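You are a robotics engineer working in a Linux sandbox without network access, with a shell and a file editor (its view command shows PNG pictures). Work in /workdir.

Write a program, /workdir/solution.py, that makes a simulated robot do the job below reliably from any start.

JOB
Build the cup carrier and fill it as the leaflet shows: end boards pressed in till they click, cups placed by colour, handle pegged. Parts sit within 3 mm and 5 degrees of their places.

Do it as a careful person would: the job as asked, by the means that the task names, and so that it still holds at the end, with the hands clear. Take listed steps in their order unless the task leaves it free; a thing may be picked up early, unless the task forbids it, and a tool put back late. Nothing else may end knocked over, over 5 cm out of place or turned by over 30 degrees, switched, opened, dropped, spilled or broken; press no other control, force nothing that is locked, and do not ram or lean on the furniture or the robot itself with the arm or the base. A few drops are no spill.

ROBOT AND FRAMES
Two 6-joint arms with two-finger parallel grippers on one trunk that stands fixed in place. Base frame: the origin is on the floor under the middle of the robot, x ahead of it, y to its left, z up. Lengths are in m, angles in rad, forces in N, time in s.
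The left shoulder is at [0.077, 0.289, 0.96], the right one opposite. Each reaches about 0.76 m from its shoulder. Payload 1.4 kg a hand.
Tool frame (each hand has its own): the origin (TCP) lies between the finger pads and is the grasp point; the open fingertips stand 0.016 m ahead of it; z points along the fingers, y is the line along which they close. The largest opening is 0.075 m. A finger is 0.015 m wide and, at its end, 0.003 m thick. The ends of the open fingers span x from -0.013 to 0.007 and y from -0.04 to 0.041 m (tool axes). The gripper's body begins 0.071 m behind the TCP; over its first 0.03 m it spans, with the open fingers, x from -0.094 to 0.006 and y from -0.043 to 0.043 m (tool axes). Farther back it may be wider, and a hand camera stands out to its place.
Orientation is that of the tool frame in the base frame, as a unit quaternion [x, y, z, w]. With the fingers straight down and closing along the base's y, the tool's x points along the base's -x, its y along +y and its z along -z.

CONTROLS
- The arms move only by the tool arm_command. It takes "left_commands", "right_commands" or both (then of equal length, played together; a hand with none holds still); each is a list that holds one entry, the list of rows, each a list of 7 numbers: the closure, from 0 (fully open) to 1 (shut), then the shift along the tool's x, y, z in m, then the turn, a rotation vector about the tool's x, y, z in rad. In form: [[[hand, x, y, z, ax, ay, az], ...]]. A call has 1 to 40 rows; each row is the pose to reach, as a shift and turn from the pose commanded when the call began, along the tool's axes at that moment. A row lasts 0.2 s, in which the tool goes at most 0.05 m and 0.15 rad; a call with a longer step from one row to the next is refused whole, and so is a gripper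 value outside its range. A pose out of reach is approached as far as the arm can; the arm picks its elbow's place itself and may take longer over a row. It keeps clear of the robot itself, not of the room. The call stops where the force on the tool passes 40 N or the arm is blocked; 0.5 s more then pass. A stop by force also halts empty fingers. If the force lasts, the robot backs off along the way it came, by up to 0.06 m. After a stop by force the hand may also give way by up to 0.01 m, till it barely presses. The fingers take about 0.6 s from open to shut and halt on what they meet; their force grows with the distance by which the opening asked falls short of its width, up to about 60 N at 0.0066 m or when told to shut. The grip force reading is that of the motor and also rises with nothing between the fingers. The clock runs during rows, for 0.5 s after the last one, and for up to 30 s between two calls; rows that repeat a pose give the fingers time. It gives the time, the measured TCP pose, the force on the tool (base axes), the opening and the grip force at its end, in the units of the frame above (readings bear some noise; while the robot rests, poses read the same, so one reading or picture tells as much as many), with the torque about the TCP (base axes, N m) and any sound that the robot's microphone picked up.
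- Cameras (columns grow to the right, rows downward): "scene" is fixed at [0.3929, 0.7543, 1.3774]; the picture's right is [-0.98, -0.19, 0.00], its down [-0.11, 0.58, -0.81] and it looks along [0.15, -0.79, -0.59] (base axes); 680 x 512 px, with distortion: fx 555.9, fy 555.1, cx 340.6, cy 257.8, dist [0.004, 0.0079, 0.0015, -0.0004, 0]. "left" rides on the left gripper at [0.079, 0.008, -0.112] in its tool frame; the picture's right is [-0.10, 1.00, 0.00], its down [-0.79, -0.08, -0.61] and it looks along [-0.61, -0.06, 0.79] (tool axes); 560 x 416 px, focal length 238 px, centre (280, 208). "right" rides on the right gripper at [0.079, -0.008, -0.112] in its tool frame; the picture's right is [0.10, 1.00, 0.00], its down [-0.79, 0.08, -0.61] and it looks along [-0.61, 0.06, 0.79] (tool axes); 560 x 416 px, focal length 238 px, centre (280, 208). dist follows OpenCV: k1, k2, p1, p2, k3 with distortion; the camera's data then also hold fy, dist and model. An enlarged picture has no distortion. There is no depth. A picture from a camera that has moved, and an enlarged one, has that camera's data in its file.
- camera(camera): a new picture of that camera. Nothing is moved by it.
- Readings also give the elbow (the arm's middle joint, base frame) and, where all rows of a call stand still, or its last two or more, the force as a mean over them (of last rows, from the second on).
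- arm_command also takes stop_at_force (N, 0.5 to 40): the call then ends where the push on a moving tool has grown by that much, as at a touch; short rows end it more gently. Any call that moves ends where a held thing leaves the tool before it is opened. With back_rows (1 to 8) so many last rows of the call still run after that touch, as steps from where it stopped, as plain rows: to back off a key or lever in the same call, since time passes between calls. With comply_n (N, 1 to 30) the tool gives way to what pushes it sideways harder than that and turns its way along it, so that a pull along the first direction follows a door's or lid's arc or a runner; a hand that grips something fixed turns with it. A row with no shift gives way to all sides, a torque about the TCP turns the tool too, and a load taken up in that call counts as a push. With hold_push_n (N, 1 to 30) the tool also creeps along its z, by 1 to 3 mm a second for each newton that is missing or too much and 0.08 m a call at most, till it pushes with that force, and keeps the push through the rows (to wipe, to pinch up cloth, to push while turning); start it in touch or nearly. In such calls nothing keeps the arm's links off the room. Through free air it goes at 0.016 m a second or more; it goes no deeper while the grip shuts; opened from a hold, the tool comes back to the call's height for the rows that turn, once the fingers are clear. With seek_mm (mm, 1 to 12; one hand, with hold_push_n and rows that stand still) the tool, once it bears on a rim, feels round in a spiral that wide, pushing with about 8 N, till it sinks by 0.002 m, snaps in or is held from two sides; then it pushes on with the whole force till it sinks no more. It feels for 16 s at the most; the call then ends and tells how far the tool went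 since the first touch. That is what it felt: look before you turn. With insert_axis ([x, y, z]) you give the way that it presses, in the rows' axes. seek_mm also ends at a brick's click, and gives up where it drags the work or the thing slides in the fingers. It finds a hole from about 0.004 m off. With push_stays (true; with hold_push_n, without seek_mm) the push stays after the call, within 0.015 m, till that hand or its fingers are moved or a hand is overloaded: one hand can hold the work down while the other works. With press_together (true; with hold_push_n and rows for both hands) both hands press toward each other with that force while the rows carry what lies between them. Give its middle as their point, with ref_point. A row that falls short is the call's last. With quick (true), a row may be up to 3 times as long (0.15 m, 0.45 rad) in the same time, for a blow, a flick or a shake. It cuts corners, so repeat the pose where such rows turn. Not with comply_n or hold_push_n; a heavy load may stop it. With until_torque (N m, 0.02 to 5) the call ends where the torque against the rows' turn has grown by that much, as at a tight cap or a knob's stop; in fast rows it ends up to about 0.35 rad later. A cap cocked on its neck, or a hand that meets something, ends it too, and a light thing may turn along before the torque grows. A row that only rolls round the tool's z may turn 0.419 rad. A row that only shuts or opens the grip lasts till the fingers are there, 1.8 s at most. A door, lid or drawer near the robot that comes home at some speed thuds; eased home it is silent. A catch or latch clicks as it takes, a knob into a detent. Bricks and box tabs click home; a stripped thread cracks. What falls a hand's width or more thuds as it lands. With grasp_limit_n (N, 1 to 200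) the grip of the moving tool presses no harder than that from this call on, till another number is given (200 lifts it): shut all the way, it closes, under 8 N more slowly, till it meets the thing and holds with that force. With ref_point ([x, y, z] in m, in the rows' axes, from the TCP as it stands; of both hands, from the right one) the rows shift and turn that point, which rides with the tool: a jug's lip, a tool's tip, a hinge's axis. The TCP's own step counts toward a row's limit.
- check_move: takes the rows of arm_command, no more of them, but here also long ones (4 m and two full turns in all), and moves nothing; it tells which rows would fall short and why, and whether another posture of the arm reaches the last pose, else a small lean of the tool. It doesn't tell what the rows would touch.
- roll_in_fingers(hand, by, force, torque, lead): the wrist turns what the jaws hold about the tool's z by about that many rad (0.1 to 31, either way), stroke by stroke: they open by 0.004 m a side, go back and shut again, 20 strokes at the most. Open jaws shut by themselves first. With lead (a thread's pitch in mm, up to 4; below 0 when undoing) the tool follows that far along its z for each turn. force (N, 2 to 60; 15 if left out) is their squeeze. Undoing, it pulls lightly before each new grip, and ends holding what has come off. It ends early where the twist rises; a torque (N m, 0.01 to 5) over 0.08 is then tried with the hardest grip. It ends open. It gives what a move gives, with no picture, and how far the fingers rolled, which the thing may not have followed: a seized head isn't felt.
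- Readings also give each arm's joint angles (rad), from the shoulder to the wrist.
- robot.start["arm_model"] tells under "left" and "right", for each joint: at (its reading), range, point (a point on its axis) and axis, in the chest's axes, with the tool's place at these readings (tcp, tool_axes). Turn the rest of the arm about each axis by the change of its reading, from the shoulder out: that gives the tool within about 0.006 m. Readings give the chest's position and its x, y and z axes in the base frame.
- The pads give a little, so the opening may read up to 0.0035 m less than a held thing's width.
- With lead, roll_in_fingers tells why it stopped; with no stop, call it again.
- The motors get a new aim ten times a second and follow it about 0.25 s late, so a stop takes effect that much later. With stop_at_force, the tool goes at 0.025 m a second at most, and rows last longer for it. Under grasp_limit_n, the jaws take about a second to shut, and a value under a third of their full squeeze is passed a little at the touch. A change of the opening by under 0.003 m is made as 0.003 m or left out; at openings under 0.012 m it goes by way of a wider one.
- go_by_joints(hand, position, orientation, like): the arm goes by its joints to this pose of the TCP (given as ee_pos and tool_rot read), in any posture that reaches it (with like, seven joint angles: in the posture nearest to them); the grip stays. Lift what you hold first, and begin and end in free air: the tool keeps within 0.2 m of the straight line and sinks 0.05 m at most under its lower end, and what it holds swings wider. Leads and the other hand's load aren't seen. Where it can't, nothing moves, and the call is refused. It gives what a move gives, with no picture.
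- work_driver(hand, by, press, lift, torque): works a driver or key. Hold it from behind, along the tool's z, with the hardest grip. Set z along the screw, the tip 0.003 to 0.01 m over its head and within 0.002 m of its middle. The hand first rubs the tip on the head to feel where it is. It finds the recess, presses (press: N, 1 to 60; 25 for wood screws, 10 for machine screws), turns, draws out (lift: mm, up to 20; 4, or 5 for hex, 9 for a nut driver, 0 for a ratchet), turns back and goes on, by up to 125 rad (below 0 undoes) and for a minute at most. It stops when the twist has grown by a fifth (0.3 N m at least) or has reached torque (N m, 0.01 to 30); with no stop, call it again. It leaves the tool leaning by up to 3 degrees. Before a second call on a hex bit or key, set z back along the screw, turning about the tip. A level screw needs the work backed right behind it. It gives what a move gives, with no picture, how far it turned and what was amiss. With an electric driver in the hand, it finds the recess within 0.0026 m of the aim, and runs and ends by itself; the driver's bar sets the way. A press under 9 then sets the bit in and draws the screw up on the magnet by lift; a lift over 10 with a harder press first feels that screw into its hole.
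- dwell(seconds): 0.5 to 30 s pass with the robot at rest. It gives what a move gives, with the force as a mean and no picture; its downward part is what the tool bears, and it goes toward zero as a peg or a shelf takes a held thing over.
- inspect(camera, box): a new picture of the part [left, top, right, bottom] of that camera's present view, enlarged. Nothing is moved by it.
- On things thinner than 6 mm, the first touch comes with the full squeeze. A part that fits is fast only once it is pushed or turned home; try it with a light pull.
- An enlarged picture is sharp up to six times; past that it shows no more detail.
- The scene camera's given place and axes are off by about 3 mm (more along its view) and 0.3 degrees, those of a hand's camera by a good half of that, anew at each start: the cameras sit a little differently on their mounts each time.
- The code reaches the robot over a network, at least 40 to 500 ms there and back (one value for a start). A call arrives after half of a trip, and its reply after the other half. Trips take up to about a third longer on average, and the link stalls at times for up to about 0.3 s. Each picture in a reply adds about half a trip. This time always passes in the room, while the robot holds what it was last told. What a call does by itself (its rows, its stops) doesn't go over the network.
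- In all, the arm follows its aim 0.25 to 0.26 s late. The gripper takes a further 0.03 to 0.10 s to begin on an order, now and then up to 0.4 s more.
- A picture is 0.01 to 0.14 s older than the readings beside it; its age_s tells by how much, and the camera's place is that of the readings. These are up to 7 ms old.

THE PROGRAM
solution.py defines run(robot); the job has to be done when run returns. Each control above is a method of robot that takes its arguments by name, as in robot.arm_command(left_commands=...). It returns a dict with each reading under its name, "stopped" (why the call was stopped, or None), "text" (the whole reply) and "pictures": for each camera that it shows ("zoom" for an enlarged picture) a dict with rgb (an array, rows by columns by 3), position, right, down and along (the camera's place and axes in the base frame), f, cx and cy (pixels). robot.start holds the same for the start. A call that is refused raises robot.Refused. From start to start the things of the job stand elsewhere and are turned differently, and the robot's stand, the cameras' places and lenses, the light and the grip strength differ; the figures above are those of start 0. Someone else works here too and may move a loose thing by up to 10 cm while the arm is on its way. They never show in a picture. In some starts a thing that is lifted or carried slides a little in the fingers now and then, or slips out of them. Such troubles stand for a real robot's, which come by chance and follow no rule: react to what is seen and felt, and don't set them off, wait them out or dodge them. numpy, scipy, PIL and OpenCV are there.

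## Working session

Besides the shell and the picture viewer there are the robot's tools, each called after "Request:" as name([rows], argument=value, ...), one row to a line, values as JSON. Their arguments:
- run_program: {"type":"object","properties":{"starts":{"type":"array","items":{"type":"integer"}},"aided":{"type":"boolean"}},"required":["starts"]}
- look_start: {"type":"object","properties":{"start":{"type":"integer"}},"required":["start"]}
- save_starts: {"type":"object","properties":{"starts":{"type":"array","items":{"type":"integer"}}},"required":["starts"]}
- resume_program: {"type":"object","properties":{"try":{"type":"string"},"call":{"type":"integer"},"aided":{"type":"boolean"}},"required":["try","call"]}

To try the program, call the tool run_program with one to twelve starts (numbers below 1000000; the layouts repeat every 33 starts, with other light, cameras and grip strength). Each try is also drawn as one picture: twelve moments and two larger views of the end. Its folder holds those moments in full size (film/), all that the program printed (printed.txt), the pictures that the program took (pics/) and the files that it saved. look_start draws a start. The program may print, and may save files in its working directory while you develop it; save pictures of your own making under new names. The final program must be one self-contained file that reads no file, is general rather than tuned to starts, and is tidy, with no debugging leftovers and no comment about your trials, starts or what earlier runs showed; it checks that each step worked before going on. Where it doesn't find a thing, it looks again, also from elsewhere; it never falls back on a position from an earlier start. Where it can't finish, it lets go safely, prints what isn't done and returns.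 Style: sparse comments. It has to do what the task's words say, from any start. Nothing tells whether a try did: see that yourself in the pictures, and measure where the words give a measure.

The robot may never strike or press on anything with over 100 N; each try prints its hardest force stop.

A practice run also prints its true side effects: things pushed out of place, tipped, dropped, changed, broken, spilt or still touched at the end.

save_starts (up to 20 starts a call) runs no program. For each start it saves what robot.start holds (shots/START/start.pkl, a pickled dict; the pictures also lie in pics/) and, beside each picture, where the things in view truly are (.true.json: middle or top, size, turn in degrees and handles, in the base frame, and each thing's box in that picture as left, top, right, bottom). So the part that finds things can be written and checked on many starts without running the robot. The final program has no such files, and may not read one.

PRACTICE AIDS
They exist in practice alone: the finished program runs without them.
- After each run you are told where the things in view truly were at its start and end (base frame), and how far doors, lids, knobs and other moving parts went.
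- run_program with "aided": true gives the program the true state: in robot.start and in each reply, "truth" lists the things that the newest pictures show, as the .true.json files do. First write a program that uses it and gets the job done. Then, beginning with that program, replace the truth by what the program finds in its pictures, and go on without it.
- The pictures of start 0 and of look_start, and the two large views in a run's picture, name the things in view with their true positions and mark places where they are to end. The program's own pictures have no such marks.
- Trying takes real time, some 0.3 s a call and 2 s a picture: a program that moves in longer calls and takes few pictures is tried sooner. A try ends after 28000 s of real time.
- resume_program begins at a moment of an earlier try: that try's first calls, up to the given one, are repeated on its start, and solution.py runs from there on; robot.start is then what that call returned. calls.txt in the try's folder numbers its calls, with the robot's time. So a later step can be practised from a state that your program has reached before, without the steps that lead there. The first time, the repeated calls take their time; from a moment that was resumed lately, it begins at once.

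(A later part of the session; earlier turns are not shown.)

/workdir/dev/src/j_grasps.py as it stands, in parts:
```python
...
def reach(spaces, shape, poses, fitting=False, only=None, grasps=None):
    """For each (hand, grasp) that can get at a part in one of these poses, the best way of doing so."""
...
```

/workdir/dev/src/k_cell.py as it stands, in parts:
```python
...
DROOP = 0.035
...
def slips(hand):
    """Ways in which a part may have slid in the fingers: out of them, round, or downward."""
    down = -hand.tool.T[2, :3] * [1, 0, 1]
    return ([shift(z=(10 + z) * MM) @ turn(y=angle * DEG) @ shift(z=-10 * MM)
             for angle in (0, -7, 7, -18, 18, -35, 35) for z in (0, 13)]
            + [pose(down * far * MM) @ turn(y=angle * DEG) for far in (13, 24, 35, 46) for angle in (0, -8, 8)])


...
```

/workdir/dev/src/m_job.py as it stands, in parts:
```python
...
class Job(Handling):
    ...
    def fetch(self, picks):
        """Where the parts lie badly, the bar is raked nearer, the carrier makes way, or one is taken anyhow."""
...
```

```bash
cd /workdir; wc -l dev/src/*
```

```text
   108 dev/src/a_geom.py
   155 dev/src/b_shapes.py
   290 dev/src/c_vision.py
    56 dev/src/d_kin.py
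   219 dev/src/e_find.py
   198 dev/src/f_hand.py
    76 dev/src/g_survey.py
    72 dev/src/h_stock.py
    71 dev/src/i_space.py
   197 dev/src/j_grasps.py
   247 dev/src/k_cell.py
   434 dev/src/l_handling.py
   449 dev/src/m_job.py
  2572 total
```

```bash
cd /workdir
cat dev/src/a_geom.py dev/src/b_shapes.py dev/src/d_kin.py
```

```text
import itertools
import math
import re
from collections import Counter

import cv2
import numpy as np
from scipy import ndimage
from scipy.optimize import least_squares
from scipy.spatial import cKDTree
from scipy.spatial.transform import Rotation

MM = 1e-3
DEG = math.pi / 180
TABLE = 0.73
EX, EY, EZ = np.eye(3)
DOWN = np.diag([-1.0, 1.0, -1.0, 1.0])
norm, inv = np.linalg.norm, np.linalg.inv


class Failed(Exception):
    pass


class Upset(Failed):
    """A trouble that another go may mend; `lost` has to be looked for once it has come `patience` times."""

    def __init__(self, text, lost=None, patience=1):
        super().__init__(text)
        self.lost, self.patience = lost, patience


class Stopped(Upset):
    pass


class Slid(Upset):
    pass


# ---------------------------------------------------------------- poses

def first(items):
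    return items[0]


def ramp(x, lo, hi):
    return np.clip((x - lo) / (hi - lo), 0, 1)


def unit(v):
    return v / np.maximum(norm(v, axis=-1, keepdims=True), 1e-12)


def wrap(a, period=2 * math.pi):
    return (a + period / 2) % period - period / 2


def pose(p=(0, 0, 0), r=(0, 0, 0)):
    T = np.eye(4)
    T[:3, :3] = r if np.ndim(r) == 2 else cv2.Rodrigues(np.array(r, float))[0]
    T[:3, 3] = p
    return T


def shift(x=0.0, y=0.0, z=0.0):
    return pose((x, y, z))


def turn(x=0.0, y=0.0, z=0.0):
    return pose(r=(x, y, z))


def flat(x, y, yaw, z=TABLE):
    return pose((x, y, z), (0, 0, yaw))


def hanging(x, y, z, heading=0.0, lean=0.0, sway=0.0):
    """A tool pose with the fingers down; angles in degrees, a lean takes the fingertips toward the heading."""
    return flat(x, y, heading * DEG, z) @ turn(y=-lean * DEG) @ turn(x=sway * DEG) @ DOWN


def twist(T):
    return np.r_[T[:3, 3], Rotation.from_matrix(T[:3, :3]).as_rotvec()]


def untwist(d):
    return pose(d[:3], d[3:])


def apply(T, X):
    return np.asarray(X) @ T[:3, :3].T + T[:3, 3]


def yaw_of(T):
    return math.atan2(T[1, 0], T[0, 0])


def levelled(T):
    return flat(*T[:2, 3], yaw_of(T))


def between(A, B, s):
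    return A @ untwist(s * twist(inv(A) @ B))


def spread(xy, z, tilt, yaw):
    return np.array([xy * MM, xy * MM, z * MM, tilt * DEG, tilt * DEG, yaw * DEG])
# ---------------------------------------------------------------- shapes of the parts (drawn in mm)

def trapezoids(loops, normal):
    u = unit(np.cross(normal, np.eye(3)[np.argmin(np.abs(normal))]))
    v = np.cross(normal, u)
    a = np.vstack(loops)
    b = np.vstack([np.roll(loop, -1, 0) for loop in loops])
    ua, ub = a @ u, b @ u
    cuts = np.unique(np.round(ua, 4))
    out = []
    for lo, hi in zip(cuts, cuts[1:]):
        k = (ua - (lo + hi) / 2) * (ub - (lo + hi) / 2) < 0
        p, q = (a[k] + (b[k] - a[k]) * ((c - ua[k]) / (ub[k] - ua[k]))[:, None] for c in (lo, hi))
        order = np.argsort((p + q) @ v)
        out += [[p[i], q[i], q[j], p[j]] for i, j in zip(order[::2], order[1::2])]
    return out


def band(lower, upper):
    n = len(lower)
    return [[np.array([lower[i], lower[(i + 1) % n], upper[(i + 1) % n], upper[i]])] for i in range(n)]


def tube(rings):
    return [face for lower, upper in zip(rings, rings[1:]) for face in band(lower, upper)]


def solid(rings, holes=(), pockets=()):
    """Faces of a body lofted through rings; holes run right through it, pockets open at its last ring."""
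    faces = tube(rings)
    for h in (*holes, *pockets):
        faces += tube([ring[::-1] for ring in h])
    faces.append([rings[0][::-1]] + [h[0] for h in holes])
    faces.append([rings[-1]] + [h[-1][::-1] for h in (*holes, *pockets)])
    return faces + [[h[0]] for h in pockets]


class Shape:
    """A mesh: quads that hide things, and edges with the normals of their two faces."""

    def __init__(self, faces, hue=None, grain=4):
        self.hue = hue
        quads, normals, sides = [], [], {}
        for loops in faces:
            loops = [p[norm(p - np.roll(p, 1, 0), axis=1) > 1e-6] for p in loops]
            area = np.cross(loops[0], np.roll(loops[0], -1, 0)).sum(0) if len(loops[0]) > 2 else np.zeros(3)
            if norm(area) < 1e-6:
                continue
            n = unit(area)
            simple = len(loops) == 1 and len(loops[0]) <= 4
            parts = [loops[0][[0, 1, 2, -1]]] if simple else trapezoids(loops, n)
            quads += parts
            normals += [n] * len(parts)
            for p in loops:
                keys = [tuple(x) for x in np.round(p, 4)]
                for a, b in zip(keys, keys[1:] + keys[:1]):
                    sides[a, b] = n
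        edges = [(a, b, n, sides[b, a]) for (a, b), n in sides.items()
                 if a < b and (b, a) in sides and n @ sides[b, a] < 0.9995]
        self.a, self.b, self.n1, self.n2 = np.array(edges).transpose(1, 0, 2) * [[[MM]], [[MM]], [[1]], [[1]]]
        self.sharp = (self.n1 * self.n2).sum(1) < 0.87
        self.quads, self.normals = np.array(quads) * MM, np.array(normals)
        self.lo, self.hi = self.quads.min((0, 1)), self.quads.max((0, 1))
        self.centre, self.radius = (self.lo + self.hi) / 2, norm(self.hi - self.lo) / 2
        self.corners = np.array(list(itertools.product(*zip(self.lo, self.hi))))
        dots = np.vstack([scatter(quad, n, grain * MM) for quad, n in zip(self.quads, self.normals)])
        keep = np.unique(np.round(dots[:, :3] / (0.6 * grain * MM)), axis=0, return_index=True)[1]
        self.dots, self.facing = dots[keep, :3], dots[keep, 3:]


def scatter(quad, normal, gap):
    a, b, c, d = quad
    u = np.linspace(0, 1, int(max(norm(b - a), norm(c - d)) / gap) + 2)[:, None, None]
    v = np.linspace(0, 1, int(max(norm(d - a), norm(c - b)) / gap) + 2)[:, None]
    X = ((a + u * (b - a)) * (1 - v) + (d + u * (c - d)) * v).reshape(-1, 3)
    return np.c_[X, np.tile(normal, (len(X), 1))]


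def oblong(hx, hy, z, x=0, y=0, cut=0):
    pts = [(hx, cut - hy), (hx, hy - cut), (hx - cut, hy), (cut - hx, hy),
           (-hx, hy - cut), (-hx, cut - hy), (cut - hx, -hy), (hx - cut, -hy)]
    return np.array([(x + a, y + b, z) for a, b in (pts if cut else pts[1::2])], float)


def circle(r, z, x=0, n=32):
    a = np.arange(n) * 2 * math.pi / n
    return np.c_[x + r * np.cos(a), r * np.sin(a), np.full(n, float(z))]


def block(x0, x1, y0, y1, z0, z1):
    return solid([oblong((x1 - x0) / 2, (y1 - y0) / 2, z, (x0 + x1) / 2, (y0 + y1) / 2) for z in (z0, z1)])


def plate(half, thick, holes=()):
    """An upright board along x from the right half of its outline: rows of (x, z, bevel, up)."""
    half = np.array([(*p, 0, 0)[:4] for p in half], float)
    x, z, bevel, up = np.vstack([half, half[::-1] * [-1, 1, 1, 1]]).T
    face = z - bevel * up
    rings = [np.c_[x, y + 0 * x, h] for y, h in
             ((thick / 2, face), (thick / 2 - bevel, z), (bevel - thick / 2, z), (-thick / 2, face))]
    return solid(rings, holes)


def notch(x, width, mouth, root, cut, bevel=0):
    up = 1 if mouth > root else -1
    h = up * width / 2
    pts = [(x + h + up * cut, mouth, bevel, up), (x + h, mouth - up * cut), (x + h, root),
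           (x - h, root), (x - h, mouth - up * cut), (x - h - up * cut, mouth, bevel, up)]
    return [p for p in pts if p[0] > 0]


def window(hx, hz, z, y):
    return oblong(hx, hz, 0, 0, z)[:, [0, 2, 1]] + [0, y, 0]


def pocket(hx, hy, x, y, cut):
    return [oblong(hx, hy, 6, x, y), oblong(hx, hy, 14 - cut, x, y), oblong(hx + cut, hy + cut, 14, x, y)]


PITCH = 62
HOLE_Z = 122
PEG_X = 107
END_EDGE = [(74, 50), (40, 66), (18.5, 100), (18.5, 131), (11.5, 138)]
CUP_WALL = [(18.6, 0), (21.7, 8), (23.5, 36), (24.4, 72), (21.3, 72), (0.1, 8)]

BASE = Shape(solid([oblong(116, 77, z, cut=5) for z in (0, 14)], pockets=(
    [pocket(107.5, 3.4, 0, y, 1) for y in (-PITCH, 0, PITCH)]
    + [pocket(4.3, 10.3, x, y, 1) for x in (-93, 93) for y in (-31, 31)])), 'wood')
LONG = Shape(plate([(106, 0, 1, -1), (107, 1), (107, 50, 1, 1)] + notch(93, 9, 50, 29, 2, 1)
                   + notch(31, 9, 50, 29, 2, 1), 6), 'wood')
CROSS = Shape(plate(notch(0, 7.2, 0, 21, 2) + notch(PITCH, 7.2, 0, 21, 2) + [(74, 0), (74, 42)], 8), 'wood')
END = Shape(plate(notch(0, 7.2, 8, 29, 2) + [(21, 8), (21, 1.5), (22.5, 0), (39.5, 0), (41, 1.5), (41, 8)]
                  + notch(PITCH, 7.2, 8, 29, 2) + [(74, 8)] + END_EDGE, 8,
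                  [[window(7.5 + c, 8.6 + c, HOLE_Z, y) for c, y in ((1.2, 4), (0, 2.8), (0, -2.8), (1.2, -4))]]),
            'wood')
BAR = Shape(solid([oblong(122, 7, z, cut=2.5) for z in (-8, 8)],
                  [[circle(r, z, x, 16) for r, z in ((3.3, -8), (3.3, 7.5), (3.8, 8))] for x in (-PEG_X, PEG_X)]), 'wood')
PEG = Shape(solid([circle(r, z, n=24) for r, z in
                   ((1.8, -24), (3, -21.5), (3, 0), (6.8, 0), (6.8, 22.5), (4.9, 25))]), 'red')
CUPS = {hue: Shape(solid([circle(r, z) for r, z in CUP_WALL]), hue) for hue in ('blue', 'white', 'green')}
RACK = Shape(block(-56, 56, -125, 125, 0, 20), 'dark')
LEAFLET = Shape(solid([oblong(2, 210, 0, 2), oblong(2, 210, 265, 142)]), 'white', 8)
STAND = Shape(solid([oblong(50, 22, z) for z in (0, 30)],
                    [[circle(3.5, z, x, 12) for z in (0, 30)] for x in (-25, 25)]), 'wood')

# The finger, in tool axes: (height over the TCP, its back edge in x, its thickness).
FINGER_CUTS = [(-16, -5, 3), (0, -19, 6), (10, -29, 8), (30, -60, 16), (45, -96, 23), (62, -96, 25)]
FINGERS = [Shape(solid([oblong((6.5 - x) / 2, t / 2, -h, (6.5 + x) / 2, side * t / 2)
                        for h, x, t in FINGER_CUTS[::-1]])) for side in (-1, 1)]
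PALM = Shape(block(-96, 7, -44, 44, -90, -62) + solid([circle(32, z, -44, 8) for z in (-200, -90)]), grain=9)
BOOM = Shape(block(-15, 70, -14, 14, -128, -115) + block(66, 102, -26, 26, -140, -106), grain=9)
LIMBS = [Shape(block(-45, 45, -45, 45, -40, 300), grain=25), Shape(block(-40, 285, -40, 40, -20, 95), grain=25),
         Shape(block(-35, 42, -40, 40, -105, 38) + block(42, 100, -30, 30, -102, -25), grain=20)]
TRUNK = Shape(block(-100, 155, -390, 390, 795, 855) + block(-60, 20, -40, 40, 855, 1400)
              + block(0, 115, 245, 355, 855, 990) + block(0, 115, -355, -245, 855, 990), grain=15)
# ---------------------------------------------------------------- the arm's joints

Q_LOW = np.array([-2.583, -1.536, 0.035, -1.536, 0.035, -2.059])
Q_HIGH = np.array([3.019, 2.059, 3.054, 1.536, 3.107, 2.059])
UPPER_ARM, FOREARM, FOREARM_BEND = 0.264, math.hypot(0.245, 0.06), math.atan2(0.06, 0.245)
WRIST_LINK, WRIST = 0.074, np.array([-0.044, 0.0, -0.1663])


def links(side, q):
    """The frames of the six joints and the tool's pose; side is 1 for the left arm, -1 for the right."""
    steps = [(shift(0.06, 0.3 * side, 0.96), turn(z=-side * q[0])), (shift(x=0.02), turn(y=q[1])),
             (shift(z=UPPER_ARM), turn(y=q[2] - math.pi / 2)), (shift(0.245, 0, 0.06), turn(y=q[3] - math.pi / 2)),
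             (shift(z=-WRIST_LINK), turn(x=side * (q[4] - math.pi / 2))), (np.eye(4), turn(z=side * q[5]))]
    frames = list(itertools.accumulate((a @ b for a, b in steps), np.matmul))
    return frames + [frames[-1] @ DOWN @ pose(-WRIST)]


def forward(side, q):
    return links(side, q)[-1]


def joint_rates(side, q):
    frames = links(side, q)
    axes = np.array([sign * F[:3, k] for F, k, sign in zip(frames, (2, 1, 1, 1, 0, 2), (-side, 1, 1, 1, side, side))])
    arms = frames[-1][:3, 3] - np.array([F[:3, 3] for F in frames[:6]])
    return np.r_[np.cross(axes, arms).T, axes.T]


def off_shelf(x, z):
    """The distance from the shelf on which the arms stand."""
    return np.hypot(np.maximum(x - 0.162, 0), np.maximum(z - 0.86, 0))


def backward(side, T, offsets=0.0):
    """Joint angles (elbow up) for one pose or a stack of poses, and how far they stay inside their limits."""
    R = T[..., :3, :3]
    x, y, z = np.moveaxis(T[..., :3, 3] + R @ WRIST - [0.06, 0.3 * side, 0.96], -1, 0)
    az = np.arctan2(y, x)
    c, s = np.cos(az)[..., None], np.sin(az)[..., None]
    M = R @ DOWN[:3, :3]
    radial, sideways, up = c * M[..., 0, :] + s * M[..., 1, :], c * M[..., 1, :] - s * M[..., 0, :], M[..., 2, :]
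    pitch = np.arctan2(radial[..., 2], up[..., 2])
    r, h = np.hypot(x, y) - 0.02 + WRIST_LINK * np.sin(pitch), z + WRIST_LINK * np.cos(pitch)
    cos_elbow = (r * r + h * h - UPPER_ARM ** 2 - FOREARM ** 2) / (2 * UPPER_ARM * FOREARM)
    elbow = np.arccos(np.clip(cos_elbow, -1, 1))
    q2 = np.arctan2(r, h) - np.arctan2(FOREARM * np.sin(elbow), UPPER_ARM + FOREARM * np.cos(elbow))
    q3 = elbow + FOREARM_BEND
    true = np.stack([-side * az, q2, q3, pitch + math.pi - q2 - q3,
                     math.pi / 2 - side * np.arcsin(np.clip(sideways[..., 2], -1, 1)),
                     side * np.arctan2(sideways[..., 0], sideways[..., 1])], -1)
    q = true - offsets
    inside = np.minimum(np.minimum(q, true) - Q_LOW, Q_HIGH - np.maximum(q, true)).min(-1)
    palm = T[..., :3, 3] + R @ [-0.044, 0, -0.07]
    room = np.minimum.reduce([off_shelf(0.06 + (r + 0.02) * c[..., 0], 0.96 + h) - 0.048,
                              off_shelf(0.06 + x, 0.96 + z) - 0.04, off_shelf(palm[..., 0], palm[..., 2]) - 0.045])
    return q, np.minimum.reduce([inside, 3 * (0.97 - cos_elbow), 10 * room])
```

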